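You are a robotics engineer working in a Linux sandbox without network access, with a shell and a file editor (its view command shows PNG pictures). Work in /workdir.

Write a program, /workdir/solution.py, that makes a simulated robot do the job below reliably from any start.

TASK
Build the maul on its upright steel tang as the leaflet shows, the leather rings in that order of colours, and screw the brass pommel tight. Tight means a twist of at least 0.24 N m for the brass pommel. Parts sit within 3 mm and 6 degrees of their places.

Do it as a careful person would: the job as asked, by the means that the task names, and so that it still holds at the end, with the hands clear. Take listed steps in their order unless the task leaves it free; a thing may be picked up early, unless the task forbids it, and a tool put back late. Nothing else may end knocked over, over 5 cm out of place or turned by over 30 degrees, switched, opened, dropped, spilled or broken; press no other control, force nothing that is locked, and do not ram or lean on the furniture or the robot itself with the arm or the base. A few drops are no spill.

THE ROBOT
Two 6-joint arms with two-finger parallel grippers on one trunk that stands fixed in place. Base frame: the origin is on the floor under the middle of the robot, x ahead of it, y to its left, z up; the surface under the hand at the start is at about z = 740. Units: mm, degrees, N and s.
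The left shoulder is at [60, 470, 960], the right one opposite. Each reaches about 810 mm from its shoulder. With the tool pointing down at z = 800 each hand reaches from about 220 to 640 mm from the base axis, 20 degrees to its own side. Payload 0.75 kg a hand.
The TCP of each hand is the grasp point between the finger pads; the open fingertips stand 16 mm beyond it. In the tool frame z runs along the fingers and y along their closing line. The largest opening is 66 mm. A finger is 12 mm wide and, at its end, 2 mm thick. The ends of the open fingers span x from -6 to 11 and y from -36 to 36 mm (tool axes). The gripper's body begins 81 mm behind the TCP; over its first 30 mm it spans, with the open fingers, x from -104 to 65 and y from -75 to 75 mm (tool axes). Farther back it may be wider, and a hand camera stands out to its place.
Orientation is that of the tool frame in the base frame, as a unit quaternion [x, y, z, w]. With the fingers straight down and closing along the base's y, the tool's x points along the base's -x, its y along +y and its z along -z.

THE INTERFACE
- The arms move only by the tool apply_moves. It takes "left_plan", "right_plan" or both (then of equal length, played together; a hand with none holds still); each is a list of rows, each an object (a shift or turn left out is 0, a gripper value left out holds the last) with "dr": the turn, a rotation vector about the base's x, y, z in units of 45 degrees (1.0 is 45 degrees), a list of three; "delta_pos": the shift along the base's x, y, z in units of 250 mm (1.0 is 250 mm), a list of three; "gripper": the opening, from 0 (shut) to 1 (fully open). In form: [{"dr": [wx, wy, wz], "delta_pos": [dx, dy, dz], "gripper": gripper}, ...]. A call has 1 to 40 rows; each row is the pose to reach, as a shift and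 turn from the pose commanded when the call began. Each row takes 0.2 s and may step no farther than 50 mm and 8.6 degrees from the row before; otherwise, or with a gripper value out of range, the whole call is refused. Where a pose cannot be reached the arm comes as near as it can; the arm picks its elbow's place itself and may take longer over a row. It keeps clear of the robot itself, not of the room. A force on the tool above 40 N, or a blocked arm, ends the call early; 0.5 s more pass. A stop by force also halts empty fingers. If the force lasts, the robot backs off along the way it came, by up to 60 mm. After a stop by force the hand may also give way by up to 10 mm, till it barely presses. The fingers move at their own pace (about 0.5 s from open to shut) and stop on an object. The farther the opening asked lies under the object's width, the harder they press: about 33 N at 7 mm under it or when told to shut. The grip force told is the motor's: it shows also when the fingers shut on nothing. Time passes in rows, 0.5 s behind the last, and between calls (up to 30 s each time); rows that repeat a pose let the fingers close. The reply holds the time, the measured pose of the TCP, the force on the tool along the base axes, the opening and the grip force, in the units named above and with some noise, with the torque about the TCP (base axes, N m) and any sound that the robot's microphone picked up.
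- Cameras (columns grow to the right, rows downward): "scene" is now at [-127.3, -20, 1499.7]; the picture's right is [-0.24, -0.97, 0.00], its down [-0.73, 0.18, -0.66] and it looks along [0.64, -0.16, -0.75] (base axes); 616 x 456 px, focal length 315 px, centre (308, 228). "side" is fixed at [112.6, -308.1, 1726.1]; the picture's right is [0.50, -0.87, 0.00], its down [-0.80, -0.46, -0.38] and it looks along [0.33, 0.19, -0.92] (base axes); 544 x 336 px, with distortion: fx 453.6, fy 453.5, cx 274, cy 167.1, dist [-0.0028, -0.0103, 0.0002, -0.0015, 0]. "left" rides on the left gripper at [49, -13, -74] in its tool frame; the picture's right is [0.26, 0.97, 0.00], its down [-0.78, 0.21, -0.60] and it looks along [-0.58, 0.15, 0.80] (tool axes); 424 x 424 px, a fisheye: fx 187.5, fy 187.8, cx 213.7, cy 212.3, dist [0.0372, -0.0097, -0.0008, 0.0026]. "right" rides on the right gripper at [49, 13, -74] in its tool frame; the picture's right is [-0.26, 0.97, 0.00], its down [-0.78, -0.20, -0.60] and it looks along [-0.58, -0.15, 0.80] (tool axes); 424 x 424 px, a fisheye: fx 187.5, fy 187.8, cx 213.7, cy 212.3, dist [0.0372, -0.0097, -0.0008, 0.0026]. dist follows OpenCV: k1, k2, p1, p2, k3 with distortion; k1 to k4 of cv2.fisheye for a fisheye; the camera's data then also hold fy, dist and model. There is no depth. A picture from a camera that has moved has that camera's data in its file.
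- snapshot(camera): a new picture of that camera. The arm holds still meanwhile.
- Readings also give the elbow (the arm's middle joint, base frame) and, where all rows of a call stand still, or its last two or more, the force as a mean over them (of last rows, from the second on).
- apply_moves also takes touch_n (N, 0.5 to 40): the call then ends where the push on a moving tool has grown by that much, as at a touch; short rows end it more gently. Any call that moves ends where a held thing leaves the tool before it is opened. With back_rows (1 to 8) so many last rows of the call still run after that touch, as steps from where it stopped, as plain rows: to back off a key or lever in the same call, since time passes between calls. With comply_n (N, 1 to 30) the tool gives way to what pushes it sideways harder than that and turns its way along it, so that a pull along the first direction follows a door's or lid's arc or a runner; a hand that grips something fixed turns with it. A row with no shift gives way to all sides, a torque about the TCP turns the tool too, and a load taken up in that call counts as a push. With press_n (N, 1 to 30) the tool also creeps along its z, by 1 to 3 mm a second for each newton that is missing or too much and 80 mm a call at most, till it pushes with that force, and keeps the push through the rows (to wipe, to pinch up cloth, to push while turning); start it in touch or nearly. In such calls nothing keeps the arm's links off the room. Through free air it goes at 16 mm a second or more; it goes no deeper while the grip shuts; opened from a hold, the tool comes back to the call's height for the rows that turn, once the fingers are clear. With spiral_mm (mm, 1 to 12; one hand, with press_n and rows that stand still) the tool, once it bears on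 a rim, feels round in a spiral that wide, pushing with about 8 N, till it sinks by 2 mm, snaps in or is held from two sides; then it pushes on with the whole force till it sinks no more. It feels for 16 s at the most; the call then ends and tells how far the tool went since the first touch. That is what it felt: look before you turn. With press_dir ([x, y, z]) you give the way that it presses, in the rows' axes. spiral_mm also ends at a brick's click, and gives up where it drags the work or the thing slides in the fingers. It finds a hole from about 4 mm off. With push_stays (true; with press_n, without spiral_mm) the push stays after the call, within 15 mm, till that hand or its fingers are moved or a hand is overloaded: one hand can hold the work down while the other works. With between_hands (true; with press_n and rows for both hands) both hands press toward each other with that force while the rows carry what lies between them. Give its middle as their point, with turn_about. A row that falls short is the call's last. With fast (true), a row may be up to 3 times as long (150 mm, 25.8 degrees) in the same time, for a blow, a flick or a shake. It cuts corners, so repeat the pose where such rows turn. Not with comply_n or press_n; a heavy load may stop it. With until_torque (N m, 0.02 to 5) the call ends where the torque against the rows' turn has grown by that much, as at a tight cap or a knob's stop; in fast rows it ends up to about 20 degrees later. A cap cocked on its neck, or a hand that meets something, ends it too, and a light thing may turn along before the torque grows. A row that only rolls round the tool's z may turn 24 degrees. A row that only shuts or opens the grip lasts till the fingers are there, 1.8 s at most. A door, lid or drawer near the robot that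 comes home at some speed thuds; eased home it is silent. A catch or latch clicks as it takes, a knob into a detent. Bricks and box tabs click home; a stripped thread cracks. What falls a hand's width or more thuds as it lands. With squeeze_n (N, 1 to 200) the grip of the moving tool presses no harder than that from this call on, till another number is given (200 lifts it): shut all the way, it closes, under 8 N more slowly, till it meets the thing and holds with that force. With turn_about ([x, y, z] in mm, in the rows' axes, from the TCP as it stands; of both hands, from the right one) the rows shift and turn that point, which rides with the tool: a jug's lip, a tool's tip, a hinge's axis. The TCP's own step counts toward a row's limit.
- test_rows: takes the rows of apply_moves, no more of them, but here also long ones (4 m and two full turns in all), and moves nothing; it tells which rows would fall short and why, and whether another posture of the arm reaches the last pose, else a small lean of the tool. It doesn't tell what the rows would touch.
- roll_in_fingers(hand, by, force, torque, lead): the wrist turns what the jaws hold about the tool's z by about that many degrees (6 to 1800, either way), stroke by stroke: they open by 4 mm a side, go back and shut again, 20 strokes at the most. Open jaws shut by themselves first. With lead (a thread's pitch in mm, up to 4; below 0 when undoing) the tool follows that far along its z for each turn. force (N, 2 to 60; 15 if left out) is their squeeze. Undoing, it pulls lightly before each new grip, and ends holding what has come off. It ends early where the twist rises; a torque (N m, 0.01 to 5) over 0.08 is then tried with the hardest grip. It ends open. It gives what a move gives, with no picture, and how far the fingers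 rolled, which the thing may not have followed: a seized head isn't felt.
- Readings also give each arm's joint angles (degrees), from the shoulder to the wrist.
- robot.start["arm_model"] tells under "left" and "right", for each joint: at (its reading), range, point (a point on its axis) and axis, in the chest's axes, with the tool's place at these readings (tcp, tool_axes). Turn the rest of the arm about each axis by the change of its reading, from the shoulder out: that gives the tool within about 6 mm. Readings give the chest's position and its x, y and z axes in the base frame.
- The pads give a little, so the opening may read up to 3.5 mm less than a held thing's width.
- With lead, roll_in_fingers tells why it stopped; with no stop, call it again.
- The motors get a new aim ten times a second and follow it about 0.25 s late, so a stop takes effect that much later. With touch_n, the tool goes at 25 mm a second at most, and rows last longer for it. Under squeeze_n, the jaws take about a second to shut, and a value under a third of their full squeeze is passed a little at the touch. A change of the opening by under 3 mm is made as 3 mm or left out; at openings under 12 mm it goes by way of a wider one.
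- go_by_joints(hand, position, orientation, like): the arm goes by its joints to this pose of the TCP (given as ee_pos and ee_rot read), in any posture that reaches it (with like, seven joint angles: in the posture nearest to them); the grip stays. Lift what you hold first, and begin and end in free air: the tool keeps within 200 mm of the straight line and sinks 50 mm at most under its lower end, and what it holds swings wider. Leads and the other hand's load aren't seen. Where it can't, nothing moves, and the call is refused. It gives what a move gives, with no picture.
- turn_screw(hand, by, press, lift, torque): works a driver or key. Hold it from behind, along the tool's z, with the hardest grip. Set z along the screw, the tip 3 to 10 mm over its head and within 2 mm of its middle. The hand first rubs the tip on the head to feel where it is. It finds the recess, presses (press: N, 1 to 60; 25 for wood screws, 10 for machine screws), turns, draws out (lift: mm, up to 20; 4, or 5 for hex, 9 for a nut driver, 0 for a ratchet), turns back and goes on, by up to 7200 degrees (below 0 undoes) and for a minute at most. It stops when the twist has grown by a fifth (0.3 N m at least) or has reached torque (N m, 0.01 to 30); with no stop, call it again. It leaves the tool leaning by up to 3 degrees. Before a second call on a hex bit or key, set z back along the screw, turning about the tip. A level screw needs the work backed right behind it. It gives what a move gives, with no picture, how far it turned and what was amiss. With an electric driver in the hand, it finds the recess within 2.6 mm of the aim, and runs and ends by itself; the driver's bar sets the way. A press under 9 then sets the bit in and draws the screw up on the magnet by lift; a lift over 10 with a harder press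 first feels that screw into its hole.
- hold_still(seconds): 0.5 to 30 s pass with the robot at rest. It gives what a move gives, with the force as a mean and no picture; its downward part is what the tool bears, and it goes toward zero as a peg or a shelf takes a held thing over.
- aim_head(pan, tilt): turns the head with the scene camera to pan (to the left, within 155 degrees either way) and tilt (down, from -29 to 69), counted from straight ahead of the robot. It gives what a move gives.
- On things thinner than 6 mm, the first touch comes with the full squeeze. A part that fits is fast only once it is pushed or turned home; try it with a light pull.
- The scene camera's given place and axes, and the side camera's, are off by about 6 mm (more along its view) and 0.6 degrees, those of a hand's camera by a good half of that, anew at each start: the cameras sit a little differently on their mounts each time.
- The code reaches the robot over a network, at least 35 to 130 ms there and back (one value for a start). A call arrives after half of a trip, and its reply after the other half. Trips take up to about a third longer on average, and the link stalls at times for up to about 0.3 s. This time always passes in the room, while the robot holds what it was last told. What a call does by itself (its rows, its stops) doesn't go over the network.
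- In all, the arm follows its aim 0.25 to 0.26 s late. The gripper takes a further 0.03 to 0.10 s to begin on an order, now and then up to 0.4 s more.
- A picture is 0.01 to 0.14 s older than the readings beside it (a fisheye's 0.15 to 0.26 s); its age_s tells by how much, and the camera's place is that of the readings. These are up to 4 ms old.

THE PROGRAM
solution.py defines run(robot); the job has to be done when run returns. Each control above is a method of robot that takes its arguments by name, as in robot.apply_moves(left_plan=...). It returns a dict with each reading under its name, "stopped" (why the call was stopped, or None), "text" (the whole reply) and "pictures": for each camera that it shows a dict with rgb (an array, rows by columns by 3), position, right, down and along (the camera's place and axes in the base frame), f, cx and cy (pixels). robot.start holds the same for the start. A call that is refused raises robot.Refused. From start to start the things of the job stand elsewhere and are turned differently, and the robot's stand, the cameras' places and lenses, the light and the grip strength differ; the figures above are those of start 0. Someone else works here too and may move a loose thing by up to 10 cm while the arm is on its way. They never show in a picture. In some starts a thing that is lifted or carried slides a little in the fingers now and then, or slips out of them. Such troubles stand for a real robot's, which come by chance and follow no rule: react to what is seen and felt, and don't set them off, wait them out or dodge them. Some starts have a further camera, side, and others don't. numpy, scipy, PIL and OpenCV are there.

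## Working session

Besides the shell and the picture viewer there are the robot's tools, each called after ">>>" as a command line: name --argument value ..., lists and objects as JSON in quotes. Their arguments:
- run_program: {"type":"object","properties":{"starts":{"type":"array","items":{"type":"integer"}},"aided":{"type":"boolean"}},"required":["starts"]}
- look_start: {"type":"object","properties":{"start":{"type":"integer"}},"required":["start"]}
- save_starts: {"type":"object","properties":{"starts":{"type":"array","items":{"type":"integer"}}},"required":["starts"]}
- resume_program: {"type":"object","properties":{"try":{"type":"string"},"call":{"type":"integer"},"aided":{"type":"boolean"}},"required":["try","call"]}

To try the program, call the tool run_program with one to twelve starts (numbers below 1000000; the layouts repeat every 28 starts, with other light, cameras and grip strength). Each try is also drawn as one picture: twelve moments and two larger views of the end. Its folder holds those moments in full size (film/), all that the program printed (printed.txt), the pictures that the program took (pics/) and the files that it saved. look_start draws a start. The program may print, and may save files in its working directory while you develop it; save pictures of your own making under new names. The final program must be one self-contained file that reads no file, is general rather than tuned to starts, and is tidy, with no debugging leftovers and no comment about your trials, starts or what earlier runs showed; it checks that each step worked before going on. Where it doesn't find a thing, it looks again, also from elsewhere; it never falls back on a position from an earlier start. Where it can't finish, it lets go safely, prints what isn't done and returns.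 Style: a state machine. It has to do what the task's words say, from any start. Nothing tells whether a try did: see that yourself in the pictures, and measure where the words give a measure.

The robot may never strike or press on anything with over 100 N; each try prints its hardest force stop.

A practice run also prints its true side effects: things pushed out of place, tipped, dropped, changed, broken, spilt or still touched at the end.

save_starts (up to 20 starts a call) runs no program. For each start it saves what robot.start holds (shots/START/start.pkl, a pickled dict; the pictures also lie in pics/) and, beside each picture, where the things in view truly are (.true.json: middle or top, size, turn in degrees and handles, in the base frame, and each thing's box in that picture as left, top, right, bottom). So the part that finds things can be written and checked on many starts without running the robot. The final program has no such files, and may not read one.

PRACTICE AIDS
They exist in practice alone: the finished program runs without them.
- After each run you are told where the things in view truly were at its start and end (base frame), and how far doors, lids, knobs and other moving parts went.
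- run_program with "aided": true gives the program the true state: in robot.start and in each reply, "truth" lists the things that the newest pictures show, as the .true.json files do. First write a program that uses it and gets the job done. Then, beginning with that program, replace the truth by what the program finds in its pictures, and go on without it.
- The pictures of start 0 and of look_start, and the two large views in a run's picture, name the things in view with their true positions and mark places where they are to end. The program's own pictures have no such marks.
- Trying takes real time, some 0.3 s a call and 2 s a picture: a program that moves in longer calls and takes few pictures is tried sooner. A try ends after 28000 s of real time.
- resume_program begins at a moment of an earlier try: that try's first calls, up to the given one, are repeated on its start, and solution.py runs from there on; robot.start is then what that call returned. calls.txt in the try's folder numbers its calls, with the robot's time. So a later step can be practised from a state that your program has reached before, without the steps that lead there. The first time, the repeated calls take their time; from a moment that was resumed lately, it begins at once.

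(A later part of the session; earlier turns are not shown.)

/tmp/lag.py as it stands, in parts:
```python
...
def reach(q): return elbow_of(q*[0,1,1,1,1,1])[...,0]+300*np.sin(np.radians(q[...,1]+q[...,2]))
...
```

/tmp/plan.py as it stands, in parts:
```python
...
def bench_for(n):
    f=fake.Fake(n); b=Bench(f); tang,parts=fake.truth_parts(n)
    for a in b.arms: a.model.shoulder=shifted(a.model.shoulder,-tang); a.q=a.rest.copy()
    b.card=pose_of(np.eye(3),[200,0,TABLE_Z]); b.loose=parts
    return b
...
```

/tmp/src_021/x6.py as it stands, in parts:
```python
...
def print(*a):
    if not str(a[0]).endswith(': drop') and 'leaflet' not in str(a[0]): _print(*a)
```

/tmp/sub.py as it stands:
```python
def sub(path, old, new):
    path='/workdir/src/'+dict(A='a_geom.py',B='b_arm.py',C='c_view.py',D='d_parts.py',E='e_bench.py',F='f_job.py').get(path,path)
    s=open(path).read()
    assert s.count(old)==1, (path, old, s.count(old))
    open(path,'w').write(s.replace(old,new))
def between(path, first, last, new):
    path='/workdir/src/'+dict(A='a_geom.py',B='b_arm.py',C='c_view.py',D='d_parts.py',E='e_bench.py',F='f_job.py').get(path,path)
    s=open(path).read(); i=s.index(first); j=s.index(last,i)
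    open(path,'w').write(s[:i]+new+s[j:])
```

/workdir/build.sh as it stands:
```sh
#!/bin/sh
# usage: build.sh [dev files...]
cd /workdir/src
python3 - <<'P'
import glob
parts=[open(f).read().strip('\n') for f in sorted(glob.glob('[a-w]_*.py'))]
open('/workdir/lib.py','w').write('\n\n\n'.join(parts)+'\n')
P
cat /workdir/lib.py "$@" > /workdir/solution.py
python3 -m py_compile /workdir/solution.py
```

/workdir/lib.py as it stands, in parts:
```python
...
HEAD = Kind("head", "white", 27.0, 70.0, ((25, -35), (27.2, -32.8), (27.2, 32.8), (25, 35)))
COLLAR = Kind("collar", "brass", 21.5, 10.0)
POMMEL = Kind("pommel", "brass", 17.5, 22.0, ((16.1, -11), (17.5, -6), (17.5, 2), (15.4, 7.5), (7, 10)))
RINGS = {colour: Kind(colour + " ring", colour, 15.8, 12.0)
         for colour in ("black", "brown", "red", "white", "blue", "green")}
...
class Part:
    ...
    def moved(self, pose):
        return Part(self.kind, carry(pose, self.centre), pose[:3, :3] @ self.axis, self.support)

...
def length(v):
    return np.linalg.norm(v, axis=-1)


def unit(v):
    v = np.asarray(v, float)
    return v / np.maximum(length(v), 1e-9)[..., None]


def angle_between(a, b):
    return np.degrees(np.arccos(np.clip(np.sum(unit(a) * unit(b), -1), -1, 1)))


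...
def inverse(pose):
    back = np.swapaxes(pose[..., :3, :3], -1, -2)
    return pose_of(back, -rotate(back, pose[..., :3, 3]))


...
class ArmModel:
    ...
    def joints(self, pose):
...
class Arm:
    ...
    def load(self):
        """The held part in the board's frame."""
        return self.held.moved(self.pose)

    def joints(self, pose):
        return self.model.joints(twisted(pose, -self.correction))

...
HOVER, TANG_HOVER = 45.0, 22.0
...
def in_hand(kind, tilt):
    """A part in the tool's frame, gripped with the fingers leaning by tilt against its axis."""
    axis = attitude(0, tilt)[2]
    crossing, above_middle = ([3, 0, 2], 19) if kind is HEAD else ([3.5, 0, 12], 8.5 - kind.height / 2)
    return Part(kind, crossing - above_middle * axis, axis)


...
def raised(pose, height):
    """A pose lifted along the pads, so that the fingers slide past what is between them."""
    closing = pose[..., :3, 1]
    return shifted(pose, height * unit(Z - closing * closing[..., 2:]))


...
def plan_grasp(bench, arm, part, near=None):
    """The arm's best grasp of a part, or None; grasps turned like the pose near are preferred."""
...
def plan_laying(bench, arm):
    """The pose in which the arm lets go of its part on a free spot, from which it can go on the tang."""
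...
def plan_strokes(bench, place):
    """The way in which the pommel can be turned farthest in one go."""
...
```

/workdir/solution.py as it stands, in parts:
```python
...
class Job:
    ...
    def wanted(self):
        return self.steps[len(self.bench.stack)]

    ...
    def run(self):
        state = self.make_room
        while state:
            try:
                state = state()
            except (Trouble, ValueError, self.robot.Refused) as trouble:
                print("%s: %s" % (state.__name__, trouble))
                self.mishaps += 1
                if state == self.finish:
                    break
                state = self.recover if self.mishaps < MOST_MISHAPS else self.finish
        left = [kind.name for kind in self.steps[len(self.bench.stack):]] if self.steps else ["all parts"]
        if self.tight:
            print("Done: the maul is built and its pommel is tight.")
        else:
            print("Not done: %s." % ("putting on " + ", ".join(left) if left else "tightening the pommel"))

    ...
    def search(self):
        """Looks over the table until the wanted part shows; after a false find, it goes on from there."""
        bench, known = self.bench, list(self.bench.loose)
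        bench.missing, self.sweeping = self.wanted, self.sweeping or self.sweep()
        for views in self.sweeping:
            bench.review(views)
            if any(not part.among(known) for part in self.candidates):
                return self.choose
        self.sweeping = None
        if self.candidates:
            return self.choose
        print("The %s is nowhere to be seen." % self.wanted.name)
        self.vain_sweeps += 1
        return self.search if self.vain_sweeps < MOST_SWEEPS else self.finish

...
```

```bash
cd /workdir; export OMP_NUM_THREADS=1 OPENBLAS_NUM_THREADS=1; PYTHONPATH=/tmp python3 - <<'E'
from sub import *
sub('F','print("The %s is nowhere to be seen." % self.wanted.name)','print("No %s shows within reach." % self.wanted.name)')
sub('F','print("Done: the maul is built and its pommel is tight.")','print("Done: the maul is built and its pommel is tight at %.2f N m." % self.twists[-1])')
E
sh build.sh dev.py; timeout 500 python3 fake.py 5 | tail -3; sh build.sh; diff solution.py /tmp/solution_021.py
```

```text
The leaflet's rings: black, brown, brown, white, red, white, brown, black
Done: the maul is built and its pommel is tight at 0.35 N m.
calls 494 time 891 cpu 19
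1529c1529
<             print("Done: the maul is built and its pommel is tight at %.2f N m." % self.twists[-1])
---
>             print("Done: the maul is built and its pommel is tight.")
1630c1630
<         print("No %s shows within reach." % self.wanted.name)
---
>         print("The %s is nowhere to be seen." % self.wanted.name)
```

>>> run_program --starts '[112,113,114,115,116,117,118,119,120,121,122,123]' --aided false

```text
start 112: the program ran to its end; ended at 892 s after 455 calls; force stops 0; side effects: none; picture: runs/023_start112/film.png
truly, at the start (base frame, mm): maul head middle [513.0, 39.0, 787.0], turned -141.0 degrees; brass collar middle [554.0, -360.0, 757.0], turned 39.0 degrees; leather grip ring middle [441.0, 92.0, 758.0], turned -90.0 degrees; leather grip ring middle [385.0, -476.0, 758.0], turned -62.0 degrees; leather grip ring middle [351.0, -135.0, 758.0], turned 56.0 degrees; leather grip ring middle [337.0, -417.0, 758.0], turned -85.0 degrees; leather grip ring middle [492.0, -76.0, 758.0], turned -158.0 degrees; leather grip ring middle [283.0, -169.0, 758.0], turned -8.0 degrees; leather grip ring middle [352.0, 8.0, 758.0], turned 79.0 degrees; leather grip ring middle [294.0, -347.0, 758.0], turned 32.0 degrees; brass pommel middle [504.0, -282.0, 763.0], turned -66.0 degrees; maul tang middle [466.0, -178.0, 853.0], turned -90.0 degrees; spare grip ring middle [441.0, -48.0, 758.0], turned -90.0 degrees; maul board middle [431.0, -178.0, 750.0], turned -90.0 degrees; spare grip ring middle [441.0, -308.0, 758.0], turned -90.0 degrees; maul leaflet middle [741.0, -258.0, 873.0], turned -91.0 degrees
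truly, at the end (base frame, mm): maul head middle [466.0, -177.0, 799.0], turned 156.0 degrees; brass collar middle [467.0, -178.0, 839.0], turned -61.0 degrees; leather grip ring middle [466.0, -178.0, 934.0], turned -117.0 degrees; leather grip ring middle [466.0, -178.0, 922.0], turned -137.0 degrees; leather grip ring middle [466.0, -178.0, 874.0], turned 118.0 degrees; leather grip ring middle [466.0, -178.0, 910.0], turned 178.0 degrees; leather grip ring middle [466.0, -178.0, 898.0], turned -140.0 degrees; leather grip ring middle [466.0, -178.0, 886.0], turned -174.0 degrees; leather grip ring middle [466.0, -178.0, 862.0], turned -18.0 degrees; leather grip ring middle [467.0, -178.0, 850.0], turned -81.0 degrees; brass pommel middle [466.0, -178.0, 951.0], turned 178.0 degrees; spare grip ring middle [441.0, -308.0, 758.0], turned -90.0 degrees
The leaflet's rings: black, brown, brown, white, red, white, brown, black
pick: the right arm was stopped: stopped in row 7 (right hand): the held thing left the tool; the commanded pose is now the measured one
Done: the maul is built and its pommel is tight at 0.31 N m.

start 113: the program ran to its end; ended at 930 s after 465 calls; force stops 0; side effects: none; picture: runs/023_start113/film.png
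truly, at the start (base frame, mm): maul head middle [612.0, -78.0, 787.0], turned -153.0 degrees; brass collar middle [556.0, -417.0, 757.0], turned 149.0 degrees; leather grip ring middle [491.0, 42.0, 758.0], turned -90.0 degrees; leather grip ring middle [432.0, -544.0, 758.0], turned 32.0 degrees; leather grip ring middle [372.0, -134.0, 758.0], turned 157.0 degrees; leather grip ring middle [343.0, -475.0, 758.0], turned 102.0 degrees; leather grip ring middle [344.0, -245.0, 758.0], turned -73.0 degrees; leather grip ring middle [367.0, -30.0, 758.0], turned 165.0 degrees; leather grip ring middle [400.0, -195.0, 758.0], turned 158.0 degrees; leather grip ring middle [357.0, -300.0, 758.0], turned -51.0 degrees; brass pommel middle [603.0, -302.0, 763.0], turned 174.0 degrees; spare grip ring middle [491.0, -98.0, 758.0], turned -90.0 degrees; maul tang middle [516.0, -228.0, 853.0], turned -90.0 degrees; spare grip ring middle [491.0, -358.0, 758.0], turned -90.0 degrees; maul board middle [481.0, -228.0, 750.0], turned -90.0 degrees
truly, at the end (base frame, mm): maul head middle [517.0, -228.0, 799.0], turned -95.0 degrees; brass collar middle [516.0, -229.0, 839.0], turned 90.0 degrees; leather grip ring middle [516.0, -227.0, 934.0], turned -137.0 degrees; leather grip ring middle [516.0, -228.0, 922.0], turned 178.0 degrees; leather grip ring middle [516.0, -228.0, 862.0], turned 44.0 degrees; leather grip ring middle [516.0, -228.0, 910.0], turned 13.0 degrees; leather grip ring middle [516.0, -227.0, 898.0], turned 163.0 degrees; leather grip ring middle [516.0, -228.0, 886.0], turned 67.0 degrees; leather grip ring middle [516.0, -228.0, 874.0], turned -136.0 degrees; leather grip ring middle [517.0, -228.0, 850.0], turned -152.0 degrees; brass pommel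 middle [516.0, -228.0, 951.0], turned 123.0 degrees; spare grip ring middle [491.0, -358.0, 758.0], turned -90.0 degrees
The leaflet's rings: black, brown, brown, white, red, white, brown, black
thread: the right arm was stopped: stopped in row 8 (right hand): the held thing left the tool; the commanded pose is now the measured one
Done: the maul is built and its pommel is tight at 0.28 N m.

start 114: the program ran to its end; ended at 1001 s after 527 calls; force stops 0; side effects: none; picture: runs/023_start114/film.png
truly, at the start (base frame, mm): maul head middle [678.0, 181.0, 787.0], turned -68.0 degrees; brass collar middle [663.0, -135.0, 757.0], turned 95.0 degrees; leather grip ring middle [541.0, 192.0, 758.0], turned -90.0 degrees; leather grip ring middle [413.0, -363.0, 758.0], turned 157.0 degrees; leather grip ring middle [450.0, 208.0, 758.0], turned -34.0 degrees; leather grip ring middle [526.0, -302.0, 758.0], turned 75.0 degrees; leather grip ring middle [414.0, -42.0, 758.0], turned -25.0 degrees; leather grip ring middle [395.0, 83.0, 758.0], turned 72.0 degrees; leather grip ring middle [384.0, -255.0, 758.0], turned 61.0 degrees; leather grip ring middle [539.0, -156.0, 758.0], turned 107.0 degrees; brass pommel middle [665.0, -245.0, 763.0], turned -1.0 degrees; spare grip ring middle [541.0, 52.0, 758.0], turned -90.0 degrees; maul tang middle [566.0, -78.0, 853.0], turned -90.0 degrees; spare grip ring middle [541.0, -208.0, 758.0], turned -90.0 degrees; maul board middle [531.0, -78.0, 750.0], turned -90.0 degrees
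truly, at the end (base frame, mm): maul head middle [566.0, -78.0, 799.0], turned -54.0 degrees; brass collar middle [567.0, -78.0, 839.0], turned 57.0 degrees; leather grip ring middle [567.0, -78.0, 934.0], turned -112.0 degrees; leather grip ring middle [567.0, -78.0, 862.0], turned -62.0 degrees; leather grip ring middle [567.0, -78.0, 922.0], turned -105.0 degrees; leather grip ring middle [567.0, -78.0, 910.0], turned 141.0 degrees; leather grip ring middle [567.0, -78.0, 898.0], turned -11.0 degrees; leather grip ring middle [567.0, -78.0, 886.0], turned 57.0 degrees; leather grip ring middle [567.0, -78.0, 874.0], turned -169.0 degrees; leather grip ring middle [566.0, -78.0, 850.0], turned 76.0 degrees; brass pommel middle [566.0, -78.0, 951.0], turned -41.0 degrees
The leaflet's rings: black, brown, brown, white, red, white, brown, black
pick: the black ring is not where it was
Done: the maul is built and its pommel is tight at 0.53 N m.

start 115: the program ran to its end; ended at 1016 s after 515 calls; force stops 0; side effects: none; picture: runs/023_start115/film.png
truly, at the start (base frame, mm): maul head middle [636.0, 138.0, 787.0], turned -7.0 degrees; brass collar middle [652.0, -425.0, 757.0], turned -139.0 degrees; leather grip ring middle [541.0, 192.0, 758.0], turned -90.0 degrees; leather grip ring middle [508.0, -287.0, 758.0], turned 8.0 degrees; leather grip ring middle [387.0, 134.0, 758.0], turned -107.0 degrees; leather grip ring middle [435.0, -365.0, 758.0], turned -61.0 degrees; leather grip ring middle [442.0, 180.0, 758.0], turned 94.0 degrees; leather grip ring middle [430.0, 40.0, 758.0], turned 162.0 degrees; leather grip ring middle [370.0, -159.0, 755.0], turned -32.0 degrees; leather grip ring middle [402.0, -94.0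, 758.0], turned -66.0 degrees; brass pommel middle [642.0, -247.0, 763.0], turned -64.0 degrees; spare grip ring middle [541.0, 52.0, 758.0], turned -90.0 degrees; maul tang middle [566.0, -78.0, 853.0], turned -90.0 degrees; maul board middle [531.0, -78.0, 750.0], turned -90.0 degrees; spare grip ring middle [541.0, -208.0, 758.0], turned -90.0 degrees
truly, at the end (base frame, mm): maul head middle [566.0, -79.0, 799.0], turned -36.0 degrees; brass collar middle [566.0, -78.0, 839.0], turned -138.0 degrees; leather grip ring middle [566.0, -78.0, 934.0], turned -170.0 degrees; leather grip ring middle [566.0, -78.0, 874.0], turned -65.0 degrees; leather grip ring middle [566.0, -78.0, 922.0], turned -126.0 degrees; leather grip ring middle [566.0, -78.0, 910.0], turned -158.0 degrees; leather grip ring middle [566.0, -78.0, 898.0], turned 16.0 degrees; leather grip ring middle [566.0, -78.0, 886.0], turned 131.0 degrees; leather grip ring middle [566.0, -78.0, 862.0], turned -167.0 degrees; leather grip ring middle [566.0, -78.0, 850.0], turned -171.0 degrees; brass pommel middle [566.0, -78.0, 951.0], turned -110.0 degrees
The leaflet's rings: black, brown, brown, white, red, white, brown, black
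Done: the maul is built and its pommel is tight at 0.31 N m.

start 116: the program ran to its end; ended at 852 s after 453 calls; force stops 0; side effects: none; picture: runs/023_start116/film.png
truly, at the start (base frame, mm): maul head middle [557.0, -127.0, 787.0], turned 79.0 degrees; brass collar middle [603.0, -557.0, 757.0], turned -145.0 degrees; leather grip ring middle [491.0, 42.0, 758.0], turned -90.0 degrees; leather grip ring middle [327.0, -460.0, 758.0], turned -152.0 degrees; leather grip ring middle [434.0, -127.0, 758.0], turned -70.0 degrees; leather grip ring middle [374.0, -371.0, 758.0], turned 61.0 degrees; leather grip ring middle [329.0, 14.0, 758.0], turned -1.0 degrees; leather grip ring middle [424.0, 104.0, 758.0], turned -65.0 degrees; leather grip ring middle [330.0, -204.0, 758.0], turned -112.0 degrees; leather grip ring middle [340.0, -282.0, 758.0], turned 48.0 degrees; brass pommel middle [550.0, -324.0, 763.0], turned -26.0 degrees; spare grip ring middle [491.0, -98.0, 758.0], turned -90.0 degrees; maul tang middle [516.0, -228.0, 853.0], turned -90.0 degrees; spare grip ring middle [491.0, -358.0, 758.0], turned -90.0 degrees; maul board middle [481.0, -228.0, 750.0], turned -90.0 degrees
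truly, at the end (base frame, mm): maul head middle [516.0, -228.0, 799.0], turned 91.0 degrees; brass collar middle [517.0, -228.0, 839.0], turned 120.0 degrees; leather grip ring middle [516.0, -228.0, 934.0], turned -121.0 degrees; leather grip ring middle [516.0, -228.0, 922.0], turned 144.0 degrees; leather grip ring middle [516.0, -228.0, 862.0], turned -34.0 degrees; leather grip ring middle [516.0, -228.0, 886.0], turned 162.0 degrees; leather grip ring middle [516.0, -228.0, 898.0], turned -17.0 degrees; leather grip ring middle [516.0, -228.0, 910.0], turned -120.0 degrees; leather grip ring middle [516.0, -227.0, 874.0], turned 85.0 degrees; leather grip ring middle [516.0, -227.0, 850.0], turned 131.0 degrees; brass pommel middle [516.0, -228.0, 951.0], turned -137.0 degrees; spare grip ring middle [491.0, -358.0, 758.0], turned -90.0 degrees
The leaflet's rings: black, brown, brown, white, red, white, brown, black
pick: the collar is not where it was
Done: the maul is built and its pommel is tight at 0.40 N m.

start 117: the program ran to its end; ended at 1111 s after 580 calls; force stops 0; side effects: none; picture: runs/023_start117/film.png
truly, at the start (base frame, mm): maul head middle [690.0, 170.0, 787.0], turned -70.0 degrees; brass collar middle [698.0, -328.0, 757.0], turned 131.0 degrees; leather grip ring middle [591.0, 242.0, 758.0], turned -90.0 degrees; leather grip ring middle [521.0, -353.0, 758.0], turned 121.0 degrees; leather grip ring middle [460.0, -93.0, 758.0], turned 31.0 degrees; leather grip ring middle [620.0, -388.0, 758.0], turned 77.0 degrees; leather grip ring middle [500.0, 274.0, 758.0], turned -90.0 degrees; leather grip ring middle [473.0, 210.0, 758.0], turned 162.0 degrees; leather grip ring middle [439.0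, -280.0, 758.0], turned 77.0 degrees; leather grip ring middle [460.0, -155.0, 758.0], turned -2.0 degrees; brass pommel middle [659.0, -138.0, 763.0], turned -162.0 degrees; spare grip ring middle [591.0, -158.0, 758.0], turned -90.0 degrees; maul tang middle [616.0, -28.0, 853.0], turned -90.0 degrees; maul board middle [581.0, -28.0, 750.0], turned -90.0 degrees
truly, at the end (base frame, mm): maul head middle [616.0, -28.0, 799.0], turned -84.0 degrees; brass collar middle [616.0, -28.0, 839.0], turned 179.0 degrees; leather grip ring middle [616.0, -28.0, 934.0], turned -105.0 degrees; leather grip ring middle [616.0, -28.0, 862.0], turned -123.0 degrees; leather grip ring middle [616.0, -28.0, 922.0], turned 83.0 degrees; leather grip ring middle [615.0, -28.0, 886.0], turned 163.0 degrees; leather grip ring middle [616.0, -27.0, 898.0], turned -32.0 degrees; leather grip ring middle [616.0, -27.0, 910.0], turned 73.0 degrees; leather grip ring middle [616.0, -28.0, 874.0], turned -152.0 degrees; leather grip ring middle [616.0, -28.0, 850.0], turned 43.0 degrees; brass pommel middle [616.0, -28.0, 951.0], turned 128.0 degrees
The leaflet's rings: black, brown, brown, white, red, white, brown, black
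Done: the maul is built and its pommel is tight at 0.37 N m.

start 118: the program ran to its end; ended at 968 s after 498 calls; force stops 0; side effects: none; picture: runs/023_start118/film.png
truly, at the start (base frame, mm): maul head middle [619.0, 125.0, 787.0], turned 104.0 degrees; brass collar middle [645.0, -295.0, 757.0], turned -159.0 degrees; leather grip ring middle [541.0, 192.0, 758.0], turned -90.0 degrees; leather grip ring middle [522.0, -412.0, 758.0], turned 45.0 degrees; leather grip ring middle [369.0, 98.0, 755.0], turned 47.0 degrees; leather grip ring middle [430.0, -360.0, 758.0], turned -13.0 degrees; leather grip ring middle [402.0, -13.0, 758.0], turned -12.0 degrees; leather grip ring middle [419.0, 189.0, 758.0], turned 13.0 degrees; leather grip ring middle [379.0, -192.0, 758.0], turned -77.0 degrees; leather grip ring middle [399.0, -270.0, 758.0], turned -115.0 degrees; brass pommel middle [600.0, -179.0, 763.0], turned -66.0 degrees; maul tang middle [566.0, -78.0, 853.0], turned -90.0 degrees; maul board middle [531.0, -78.0, 750.0], turned -90.0 degrees; spare grip ring middle [541.0, -208.0, 758.0], turned -90.0 degrees; spare grip ring middle [541.0, 52.0, 758.0], turned -90.0 degrees
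truly, at the end (base frame, mm): maul head middle [567.0, -78.0, 799.0], turned 124.0 degrees; brass collar middle [567.0, -77.0, 839.0], turned -153.0 degrees; leather grip ring middle [566.0, -78.0, 934.0], turned 117.0 degrees; leather grip ring middle [566.0, -78.0, 862.0], turned -23.0 degrees; leather grip ring middle [566.0, -78.0, 922.0], turned 180.0 degrees; leather grip ring middle [566.0, -78.0, 886.0], turned -118.0 degrees; leather grip ring middle [566.0, -78.0, 898.0], turned -63.0 degrees; leather grip ring middle [566.0, -78.0, 910.0], turned -72.0 degrees; leather grip ring middle [566.0, -78.0, 874.0], turned 167.0 degrees; leather grip ring middle [566.0, -77.0, 850.0], turned 131.0 degrees; brass pommel middle [566.0, -78.0, 951.0], turned -138.0 degrees
The leaflet's rings: black, brown, brown, white, red, white, brown, black
Done: the maul is built and its pommel is tight at 0.51 N m.

start 119: the program ran to its end; ended at 1099 s after 562 calls; force stops 0; side effects: none; picture: runs/023_start119/film.png
truly, at the start (base frame, mm): maul head middle [655.0, 104.0, 787.0], turned 17.0 degrees; brass collar middle [685.0, -146.0, 757.0], turned -134.0 degrees; leather grip ring middle [591.0, 242.0, 758.0], turned -90.0 degrees; leather grip ring middle [516.0, -278.0, 758.0], turned -20.0 degrees; leather grip ring middle [481.0, 67.0, 758.0], turned 137.0 degrees; leather grip ring middle [617.0, -369.0, 758.0], turned 3.0 degrees; leather grip ring middle [597.0, 302.0, 758.0], turned -32.0 degrees; leather grip ring middle [467.0, 226.0, 758.0], turned -161.0 degrees; leather grip ring middle [420.0, 102.0, 755.0], turned -84.0 degrees; leather grip ring middle [446.0, -87.0, 758.0], turned 156.0 degrees; brass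 pommel middle [689.0, -343.0, 763.0], turned 51.0 degrees; spare grip ring middle [591.0, 102.0, 758.0], turned -90.0 degrees; maul tang middle [616.0, -28.0, 853.0], turned -90.0 degrees; maul board middle [581.0, -28.0, 750.0], turned -90.0 degrees; spare grip ring middle [591.0, -158.0, 758.0], turned -90.0 degrees
truly, at the end (base frame, mm): maul head middle [616.0, -29.0, 799.0], turned -30.0 degrees; brass collar middle [616.0, -28.0, 839.0], turned -133.0 degrees; leather grip ring middle [616.0, -27.0, 934.0], turned -95.0 degrees; leather grip ring middle [616.0, -28.0, 862.0], turned 102.0 degrees; leather grip ring middle [616.0, -28.0, 874.0], turned 147.0 degrees; leather grip ring middle [616.0, -28.0, 886.0], turned 106.0 degrees; leather grip ring middle [616.0, -28.0, 898.0], turned -11.0 degrees; leather grip ring middle [616.0, -27.0, 910.0], turned 107.0 degrees; leather grip ring middle [616.0, -27.0, 922.0], turned 58.0 degrees; leather grip ring middle [616.0, -28.0, 850.0], turned -143.0 degrees; brass pommel middle [616.0, -28.0, 951.0], turned 78.0 degrees
The leaflet's rings: black, brown, brown, white, red, white, brown, black
Done: the maul is built and its pommel is tight at 0.38 N m.

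start 120: the program ran to its end; ended at 982 s after 513 calls; force stops 0; side effects: none; picture: runs/023_start120/film.png
truly, at the start (base frame, mm): maul head middle [644.0, 154.0, 787.0], turned 34.0 degrees; brass collar middle [662.0, -201.0, 757.0], turned -36.0 degrees; leather grip ring middle [541.0, 292.0, 758.0], turned -90.0 degrees; leather grip ring middle [385.0, -189.0, 758.0], turned 23.0 degrees; leather grip ring middle [420.0, -103.0, 758.0], turned 146.0 degrees; leather grip ring middle [419.0, -244.0, 758.0], turned -3.0 degrees; leather grip ring middle [401.0, 25.0, 758.0], turned -151.0 degrees; leather grip ring middle [416.0, 185.0, 758.0], turned 178.0 degrees; leather grip ring middle [472.0, -197.0, 758.0], turned 179.0 degrees; leather grip ring middle [410.0, -29.0, 758.0], turned -13.0 degrees; brass pommel middle [607.0, -276.0, 763.0], turned 151.0 degrees; maul tang middle [566.0, 22.0, 853.0], turned -90.0 degrees; spare grip ring middle [541.0, -108.0, 758.0], turned -90.0 degrees; spare grip ring middle [541.0, 152.0, 758.0], turned -90.0 degrees; maul board middle [531.0, 22.0, 750.0], turned -90.0 degrees
truly, at the end (base frame, mm): maul head middle [567.0, 22.0, 799.0], turned -35.0 degrees; brass collar middle [566.0, 22.0, 839.0], turned 14.0 degrees; leather grip ring middle [566.0, 22.0, 934.0], turned 154.0 degrees; leather grip ring middle [566.0, 23.0, 922.0], turned -102.0 degrees; leather grip ring middle [567.0, 22.0, 862.0], turned 160.0 degrees; leather grip ring middle [566.0, 22.0, 910.0], turned -116.0 degrees; leather grip ring middle [566.0, 22.0, 898.0], turned -161.0 degrees; leather grip ring middle [566.0, 22.0, 886.0], turned 65.0 degrees; leather grip ring middle [566.0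, 22.0, 874.0], turned 94.0 degrees; leather grip ring middle [566.0, 22.0, 850.0], turned -34.0 degrees; brass pommel middle [566.0, 22.0, 951.0], turned 71.0 degrees
The leaflet's rings: black, brown, brown, white, red, white, brown, black
Done: the maul is built and its pommel is tight at 0.51 N m.

start 121: the program ran to its end; ended at 752 s after 299 calls; force stops 0; side effects: none; picture: runs/023_start121/film.png
truly, at the start (base frame, mm): maul head middle [648.0, -121.0, 787.0], turned -131.0 degrees; brass collar middle [650.0, 38.0, 757.0], turned 1.0 degrees; leather grip ring middle [541.0, 242.0, 758.0], turned -90.0 degrees; leather grip ring middle [431.0, -1.0, 758.0], turned -90.0 degrees; leather grip ring middle [423.0, -145.0, 758.0], turned 87.0 degrees; leather grip ring middle [496.0, -378.0, 758.0], turned 103.0 degrees; leather grip ring middle [401.0, 155.0, 758.0], turned 129.0 degrees; leather grip ring middle [588.0, 159.0, 758.0], turned 97.0 degrees; leather grip ring middle [422.0, -66.0, 758.0], turned -39.0 degrees; leather grip ring middle [491.0, -138.0, 758.0], turned 110.0 degrees; brass pommel middle [624.0, -341.0, 763.0], turned -7.0 degrees; spare grip ring middle [541.0, -158.0, 758.0], turned -90.0 degrees; spare grip ring middle [541.0, 102.0, 758.0], turned -90.0 degrees; maul tang middle [566.0, -28.0, 853.0], turned -90.0 degrees; maul board middle [531.0, -28.0, 750.0], turned -90.0 degrees
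truly, at the end (base frame, mm): maul head middle [567.0, -27.0, 799.0], turned -169.0 degrees; brass collar middle [650.0, 38.0, 757.0], turned 1.0 degrees; leather grip ring middle [541.0, 242.0, 758.0], turned -90.0 degrees; leather grip ring middle [431.0, -1.0, 758.0], turned -90.0 degrees; leather grip ring middle [423.0, -145.0, 758.0], turned 87.0 degrees; leather grip ring middle [496.0, -378.0, 758.0], turned 103.0 degrees; leather grip ring middle [401.0, 155.0, 758.0], turned 129.0 degrees; leather grip ring middle [588.0, 159.0, 758.0], turned 97.0 degrees; leather grip ring middle [422.0, -66.0, 758.0], turned -39.0 degrees; leather grip ring middle [491.0, -138.0, 758.0], turned 110.0 degrees; brass pommel middle [624.0, -341.0, 763.0], turned -7.0 degrees
The leaflet's rings: black, brown, brown, white, red, white, brown, black
pick: the collar is not where it was
No collar shows within reach.
No collar shows within reach.
Not done: putting on collar, black ring, brown ring, brown ring, white ring, red ring, white ring, brown ring, black ring, pommel.

start 122: the program ran to its end; ended at 996 s after 560 calls; force stops 0; side effects: none; picture: runs/023_start122/film.png
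truly, at the start (base frame, mm): maul head middle [612.0, 184.0, 787.0], turned -5.0 degrees; brass collar middle [657.0, -129.0, 757.0], turned -54.0 degrees; leather grip ring middle [541.0, 242.0, 758.0], turned -90.0 degrees; leather grip ring middle [588.0, -337.0, 758.0], turned 3.0 degrees; leather grip ring middle [412.0, 43.0, 758.0], turned -10.0 degrees; leather grip ring middle [591.0, -231.0, 758.0], turned 82.0 degrees; leather grip ring middle [447.0, -33.0, 758.0], turned 122.0 degrees; leather grip ring middle [466.0, 223.0, 758.0], turned 135.0 degrees; leather grip ring middle [410.0, 166.0, 758.0], turned 119.0 degrees; leather grip ring middle [420.0, -314.0, 758.0], turned 179.0 degrees; brass pommel middle [676.0, -351.0, 763.0], turned -117.0 degrees; spare grip ring middle [541.0, 102.0, 758.0], turned -90.0 degrees; spare grip ring middle [541.0, -158.0, 758.0], turned -90.0 degrees; maul tang middle [566.0, -28.0, 853.0], turned -90.0 degrees; maul board middle [531.0, -28.0, 750.0], turned -90.0 degrees
truly, at the end (base frame, mm): maul head middle [566.0, -28.0, 799.0], turned -3.0 degrees; brass collar middle [566.0, -28.0, 839.0], turned -75.0 degrees; leather grip ring middle [566.0, -28.0, 934.0], turned -49.0 degrees; leather grip ring middle [566.0, -28.0, 874.0], turned -5.0 degrees; leather grip ring middle [566.0, -28.0, 862.0], turned -50.0 degrees; leather grip ring middle [566.0, -28.0, 886.0], turned 62.0 degrees; leather grip ring middle [567.0, -28.0, 898.0], turned 80.0 degrees; leather grip ring middle [566.0, -28.0, 910.0], turned -150.0 degrees; leather grip ring middle [566.0, -28.0, 922.0], turned 13.0 degrees; leather grip ring middle [567.0, -28.0, 850.0], turned -40.0 degrees; brass pommel middle [566.0, -28.0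, 951.0], turned -96.0 degrees
The leaflet's rings: black, brown, brown, white, red, white, brown, black
Done: the maul is built and its pommel is tight at 0.32 N m.

start 123: the program ran to its end; ended at 865 s after 440 calls; force stops 0; side effects: none; picture: runs/023_start123/film.png
truly, at the start (base frame, mm): maul head middle [609.0, -172.0, 787.0], turned 73.0 degrees; brass collar middle [577.0, -551.0, 757.0], turned -166.0 degrees; leather grip ring middle [491.0, 42.0, 758.0], turned -90.0 degrees; leather grip ring middle [363.0, -452.0, 758.0], turned -1.0 degrees; leather grip ring middle [436.0, 110.0, 758.0], turned -140.0 degrees; leather grip ring middle [470.0, -591.0, 758.0], turned -86.0 degrees; leather grip ring middle [379.0, -153.0, 758.0], turned -79.0 degrees; leather grip ring middle [363.0, 16.0, 758.0], turned -107.0 degrees; leather grip ring middle [442.0, -20.0, 758.0], turned 20.0 degrees; leather grip ring middle [543.0, -345.0, 758.0], turned -60.0 degrees; brass pommel middle [626.0, -303.0, 763.0], turned 23.0 degrees; spare grip ring middle [491.0, -98.0, 758.0], turned -90.0 degrees; maul tang middle [516.0, -228.0, 853.0], turned -90.0 degrees; maul board middle [481.0, -228.0, 750.0], turned -90.0 degrees; spare grip ring middle [491.0, -358.0, 758.0], turned -90.0 degrees
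truly, at the end (base frame, mm): maul head middle [517.0, -228.0, 799.0], turned 153.0 degrees; brass collar middle [516.0, -227.0, 839.0], turned 122.0 degrees; leather grip ring middle [516.0, -228.0, 934.0], turned -121.0 degrees; leather grip ring middle [516.0, -228.0, 874.0], turned -106.0 degrees; leather grip ring middle [516.0, -228.0, 922.0], turned 171.0 degrees; leather grip ring middle [516.0, -228.0, 910.0], turned -153.0 degrees; leather grip ring middle [516.0, -228.0, 898.0], turned -1.0 degrees; leather grip ring middle [516.0, -228.0, 886.0], turned 176.0 degrees; leather grip ring middle [516.0, -228.0, 862.0], turned 37.0 degrees; leather grip ring middle [516.0, -228.0, 850.0], turned -155.0 degrees; brass pommel middle [516.0, -228.0, 951.0], turned -27.0 degrees; spare grip ring middle [491.0, -358.0, 758.0], turned -90.0 degrees
The leaflet's rings: black, brown, brown, white, red, white, brown, black
Done: the maul is built and its pommel is tight at 0.29 N m.
```

```bash
cd /workdir/runs/023_start121; cat printed.txt; sed -n '36,130p' calls.txt | awk '{printf "%s %s %s | ", $1,$2,substr($4,1,4)} END {print ""}'; ls pics | grep png | sed -n '18,60p' | tr '\n' ' '; ls -d /workdir/runs/*start9 /workdir/runs/*start37 /workdir/runs/*start65 2>/dev/null
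```

```text
The leaflet's rings: black, brown, brown, white, red, white, brown, black
pick: the collar is not where it was
No collar shows within reach.
No collar shows within reach.
Not done: putting on collar, black ring, brown ring, brown ring, white ring, red ring, white ring, brown ring, black ring, pommel.
36 61.9 appl | 37 65.9 appl | 38 65.9 snap | 39 68.0 appl | 40 68.2 snap | 41 69.3 appl | 42 70.3 appl | 43 71.6 appl | 44 73.4 appl | 45 79.5 appl | 46 80.5 appl | 47 80.5 snap | 48 81.6 appl | 49 81.6 snap | 50 82.7 appl | 51 83.6 appl | 52 84.6 appl | 53 85.5 appl | 54 86.5 appl | 55 88.0 appl | 56 89.6 appl | 57 91.1 appl | 58 96.3 appl | 59 98.2 appl | 60 99.6 appl | 61 101.8 appl | 62 103.5 appl | 63 103.6 snap | 64 111.4 appl | 65 117.9 appl | 66 118.0 snap | 67 125.5 appl | 68 130.5 appl | 69 130.6 snap | 70 133.7 appl | 71 133.7 snap | 72 137.4 appl | 73 137.4 snap | 74 142.0 appl | 75 142.1 snap | 76 147.1 appl | 77 147.1 snap | 78 151.5 appl | 79 151.5 snap | 80 155.6 appl | 81 155.6 snap | 82 158.5 appl | 83 161.1 appl | 84 161.1 snap | 85 163.6 appl | 86 163.6 snap | 87 164.8 appl | 88 166.6 appl | 89 166.6 snap | 90 170.8 appl | 91 170.8 snap | 92 173.2 appl | 93 176.5 appl | 94 176.6 snap | 95 182.6 appl | 96 182.6 snap | 97 186.3 appl | 98 186.3 snap | 99 189.5 appl | 100 195.9 appl | 101 195.9 snap | 102 200.8 appl | 103 200.9 snap | 104 205.5 appl | 105 205.5 snap | 106 210.8 appl | 107 210.9 snap | 108 215.0 appl | 109 215.0 snap | 110 219.5 appl | 111 219.6 snap | 112 224.8 appl | 113 224.8 snap | 114 227.4 appl | 115 231.6 appl | 116 231.6 snap | 117 234.0 appl | 118 234.1 snap | 119 239.4 appl | 120 239.4 snap | 121 242.0 appl | 122 246.2 appl | 123 246.2 snap | 124 249.8 appl | 125 249.8 snap | 126 254.2 appl | 127 254.3 snap | 128 259.2 appl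 | 129 259.2 snap | 130 261.6 appl | 
042_right.png 044_right.png 048_right.png 051_right.png 060_right.png 062_right.png 080_right.png 085_left.png 089_right.png 092_right.png 094_right.png 097_right.png 099_right.png 102_right.png 104_right.png 108_right.png 110_right.png 113_right.png 116_right.png 119_right.png 122_right.png 124_right.png 128_left.png 130_left.png 132_left.png 135_left.png 137_left.png 139_left.png 142_left.png 145_left.png 147_left.png 150_left.png 153_left.png 155_left.png 158_left.png 160_left.png 163_left.png 166_left.png 168_left.png 170_left.png 173_left.png 175_left.png 177_left.png /workdir/runs/006_start9
/workdir/runs/015_start37
```

```bash
cd /workdir; export OMP_NUM_THREADS=1 OPENBLAS_NUM_THREADS=1; grep -n -i "collar" runs/015_start37/trace.txt | cut -c1-170 | head -20; python3 - <<'E'
from PIL import Image, ImageDraw
import glob,json
fs=sorted(glob.glob('/workdir/runs/023_start121/pics/*.png'))
fs=[f for f in fs if 80<=int(f.split('/')[-1][:3])<=124]
W=Image.new('RGB',(6*260,3*260))
for i,f in enumerate(fs[:18]):
    im=Image.open(f).resize((260,260)); ImageDraw.Draw(im).text((2,2),f.split('/')[-1],fill=(255,255,0)); W.paste(im,(i%6*260,i//6*260))
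    j=json.load(open(f[:-3]+'json')); print(f.split('/')[-1],j['position'],j['along'])
W.save('/workdir/v/a.png')
E
```

```text
18:   + collar [ 84.3  66.3 757. ] 0 s0.77 err [0.3 0.3 0. ] tilt 0
37:   + collar [ 84.6  65.8 757. ] 0 s0.74 err [ 0.6 -0.2  0. ] tilt 0
40:approach [call 86, 154 s] left collar [ 84.6  65.8 757. ] 0 s0.74 err [ 0.6 -0.2  0. ] tilt 0 direct merit 39.47 yaw -47 tilt 49
41:pick [call 89, 160 s] left collar [ 84.2  66.3 757. ] 0 s0.99 err [ 0.2  0.3 -0. ] tilt 0 direct merit 39.11 yaw -48 tilt 50
44:   held collar [  0.   -0.4 971.3] 1 s0.97 err [1.  0.6 0.3] tilt 1 change [ 0.5  0.  -0.2]
45:   held collar [  0.6   1.7 965.6] 1 s0.94 err [-0.4  0.7 -0.4] tilt 0 change [0.1 0.5 0.1]
52:   stacked collar [  0.4   0.1 838.9] 0 s0.87 err [-0.6  0.1 -0.1] tilt 0
080_right.png [439.8, -61.2, 852.0] [0.9879, 0.0922, 0.1242]
085_left.png [564.2, 152.6, 812.3] [0.61, -0.7865, -0.0963]
089_right.png [515.6, -241.2, 971.6] [0.8015, 0.3014, -0.5164]
092_right.png [397.1, -196.3, 1119.8] [0.5832, 0.5015, -0.639]
094_right.png [362.4, -102.7, 996.5] [0.6554, 0.5542, -0.5131]
097_right.png [427.0, -336.6, 1043.4] [0.4684, 0.5535, -0.6886]
099_right.png [527.5, -374.2, 975.4] [0.8182, 0.0014, -0.5749]
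102_right.png [350.6, -240.4, 1099.8] [0.6225, 0.0895, -0.7775]
104_right.png [295.3, -192.9, 954.8] [0.8779, 0.3947, -0.2713]
108_right.png [442.6, -64.2, 872.5] [0.8786, -0.1445, -0.4553]
110_right.png [445.0, -61.9, 843.3] [0.8796, -0.1465, -0.4526]
113_right.png [413.8, -64.6, 891.7] [0.8785, -0.1497, -0.4538]
116_right.png [306.8, -281.5, 985.0] [0.6817, -0.1519, -0.7157]
119_right.png [468.3, -114.8, 863.3] [0.7903, 0.3977, -0.466]
122_right.png [586.6, -502.6, 1002.9] [0.8074, -0.1189, -0.5779]
124_right.png [400.9, -457.9, 1004.7] [0.559, -0.1331, -0.8184]
```

View /workdir/v/a.png

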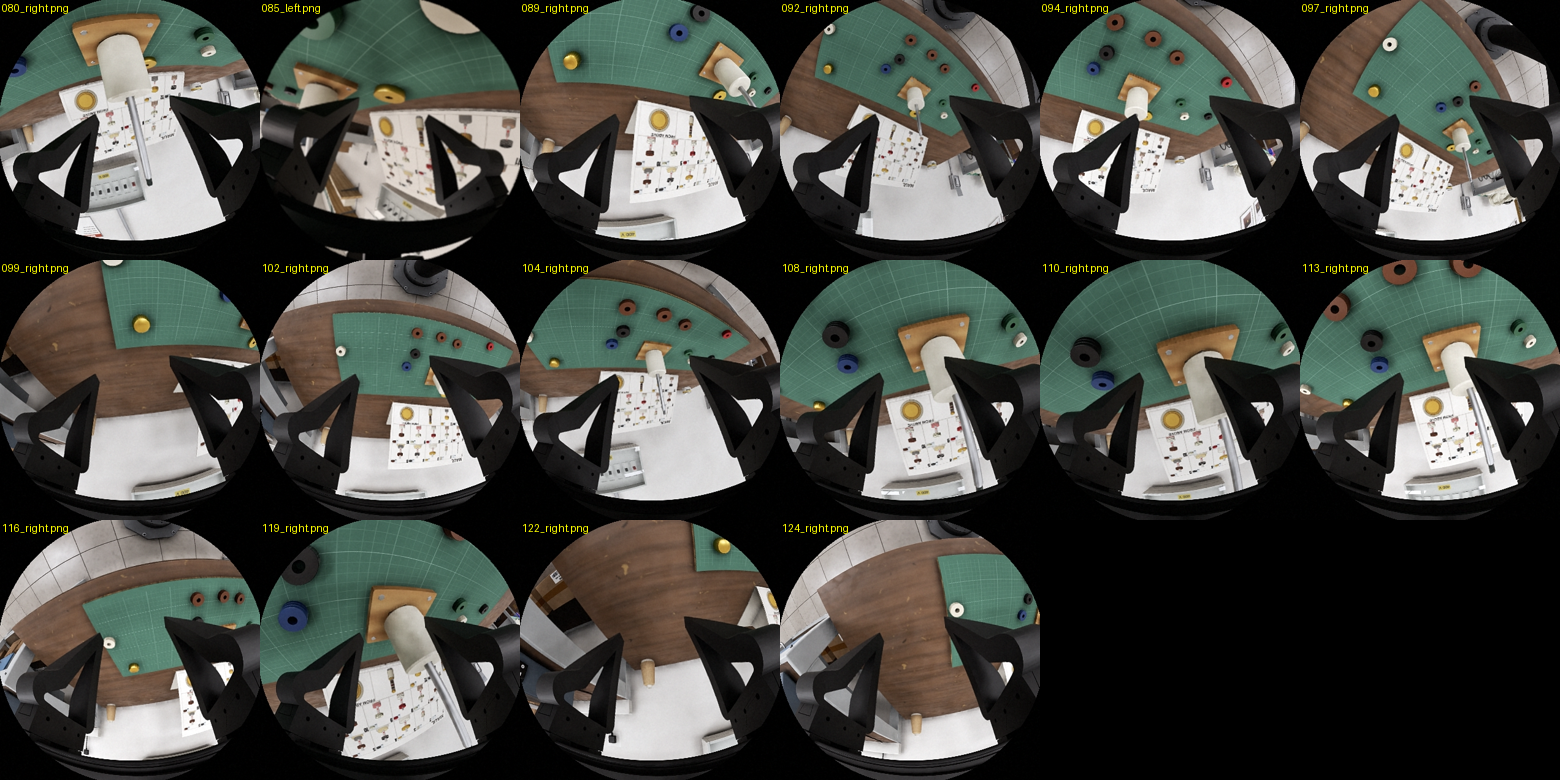

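```bash
cd /workdir; export OMP_NUM_THREADS=1 OPENBLAS_NUM_THREADS=1; cp -r src /tmp/src_023; cp lib.py /tmp/lib023.py
cat > /tmp/off.py <<'E'
"""planning of all layouts under random joint offsets; usage: off.py SAMPLES layouts..."""
import sys,time,pickle; sys.path[:0]=['/workdir','/tmp']
from plan import *
rng=np.random.default_rng(2); bad=tot=0
for n in list(map(int,sys.argv[2:])) or range(28):
  notes=[]
  for s in range(int(sys.argv[1])):
    b=bench_for(n); tot+=1; out=[]
    for a in b.arms: a.model.errors[:6]=rng.normal(size=6)*[1,1.3,1.5,2.5,2.5,2.5]
    for k in [HEAD,COLLAR]+[RINGS[c] for c in 'black brown brown white red white brown black'.split()]+[POMMEL]:
        gs=[g for g in (plan_grasp(b,a,p) for p in b.loose if p.kind is k for a in b.arms) if g]
        if not gs: out.append(k.name+':NONE'); p=[p for p in b.loose if p.kind is k][0]
        else:
            g=max(gs,key=lambda g:g.merit); p=g.part
            held=p.moved(inverse(g.pose)); off=length(held.centre-in_hand(k,angle_between(held.axis,-Z)).centre)
            if off>1 and held.axis[2]<0: out.append('%s:short%d'%(k.name,round(off)))
            if not g.direct:
                a=g.arm; a.held=held; a.q=a.joints(raised(g.pose,HOVER)); b.loose.remove(p)
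                try: plan_laying(b,a)
                except Trouble as e: out.append(k.name+':NOLAY')
                b.loose.append(p); a.held=None; a.q=a.rest.copy()
        b.loose.remove(p); b.stack.append(Part(k,(b.seat+k.height/2)*Z,Z))
    try:
        S=plan_strokes(b,np.array([0,0,958.]))
        if S.first-S.last<60: out.append('span %d'%(S.first-S.last))
    except Trouble as e: out.append('NOSTROKE')
    bad+=any('NO' in o for o in out)
    if out: notes.append((b.arms[0].model.errors[1].round(1).item(),b.arms[1].model.errors[1].round(1).item(),out))
  if notes: print(n,notes,flush=True)
print(bad,'of',tot)
E
time timeout 570 python3 /tmp/off.py 4
```

```text
9 [(-0.5, 1.3, ['collar:NONE']), (-1.7, 1.9, ['collar:NONE']), (-1.2, -0.3, ['collar:NONE']), (-1.6, -0.6, ['collar:NONE'])]
4 of 112
real	4m52.083s
user	4m50.149s
sys	0m1.419s
```

```bash
cd /workdir; export OMP_NUM_THREADS=1 OPENBLAS_NUM_THREADS=1; cat > /tmp/margin.py <<'E'
"""how far each part could lie farther out before no arm has a grasp"""
import sys; sys.path[:0]=['/workdir','/tmp']
from plan import *
for n in range(28):
    b=bench_for(n); out=[]
    for k in [HEAD,COLLAR]+[RINGS[c] for c in 'black brown brown white red white brown black'.split()]+[POMMEL]:
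        p=[p for p in b.loose if p.kind is k][0]; b.loose.remove(p); best=-1
        for a in b.arms:
            d=unit((p.centre-a.base)*[1,1,0]); m=-1
            if length((p.centre-a.base)[:2])<660 and plan_grasp(b,a,p): best=99; break
            for e in range(0,45,4):
                if not plan_grasp(b,a,Part(k,p.centre+e*d,p.axis)): break
                m=e
            best=max(best,m)
        if best<40: out.append('%s %d'%(k.name,best))
        b.stack.append(Part(k,(b.seat+k.height/2)*Z,Z))
    if out: print(n,out,flush=True)
E
time python3 /tmp/margin.py
```

```text
7 ['collar 32']
9 ['collar 0']
17 ['pommel 24']
18 ['pommel 36']
27 ['collar 32']
real	0m50.602s
user	0m50.335s
sys	0m0.227s
```

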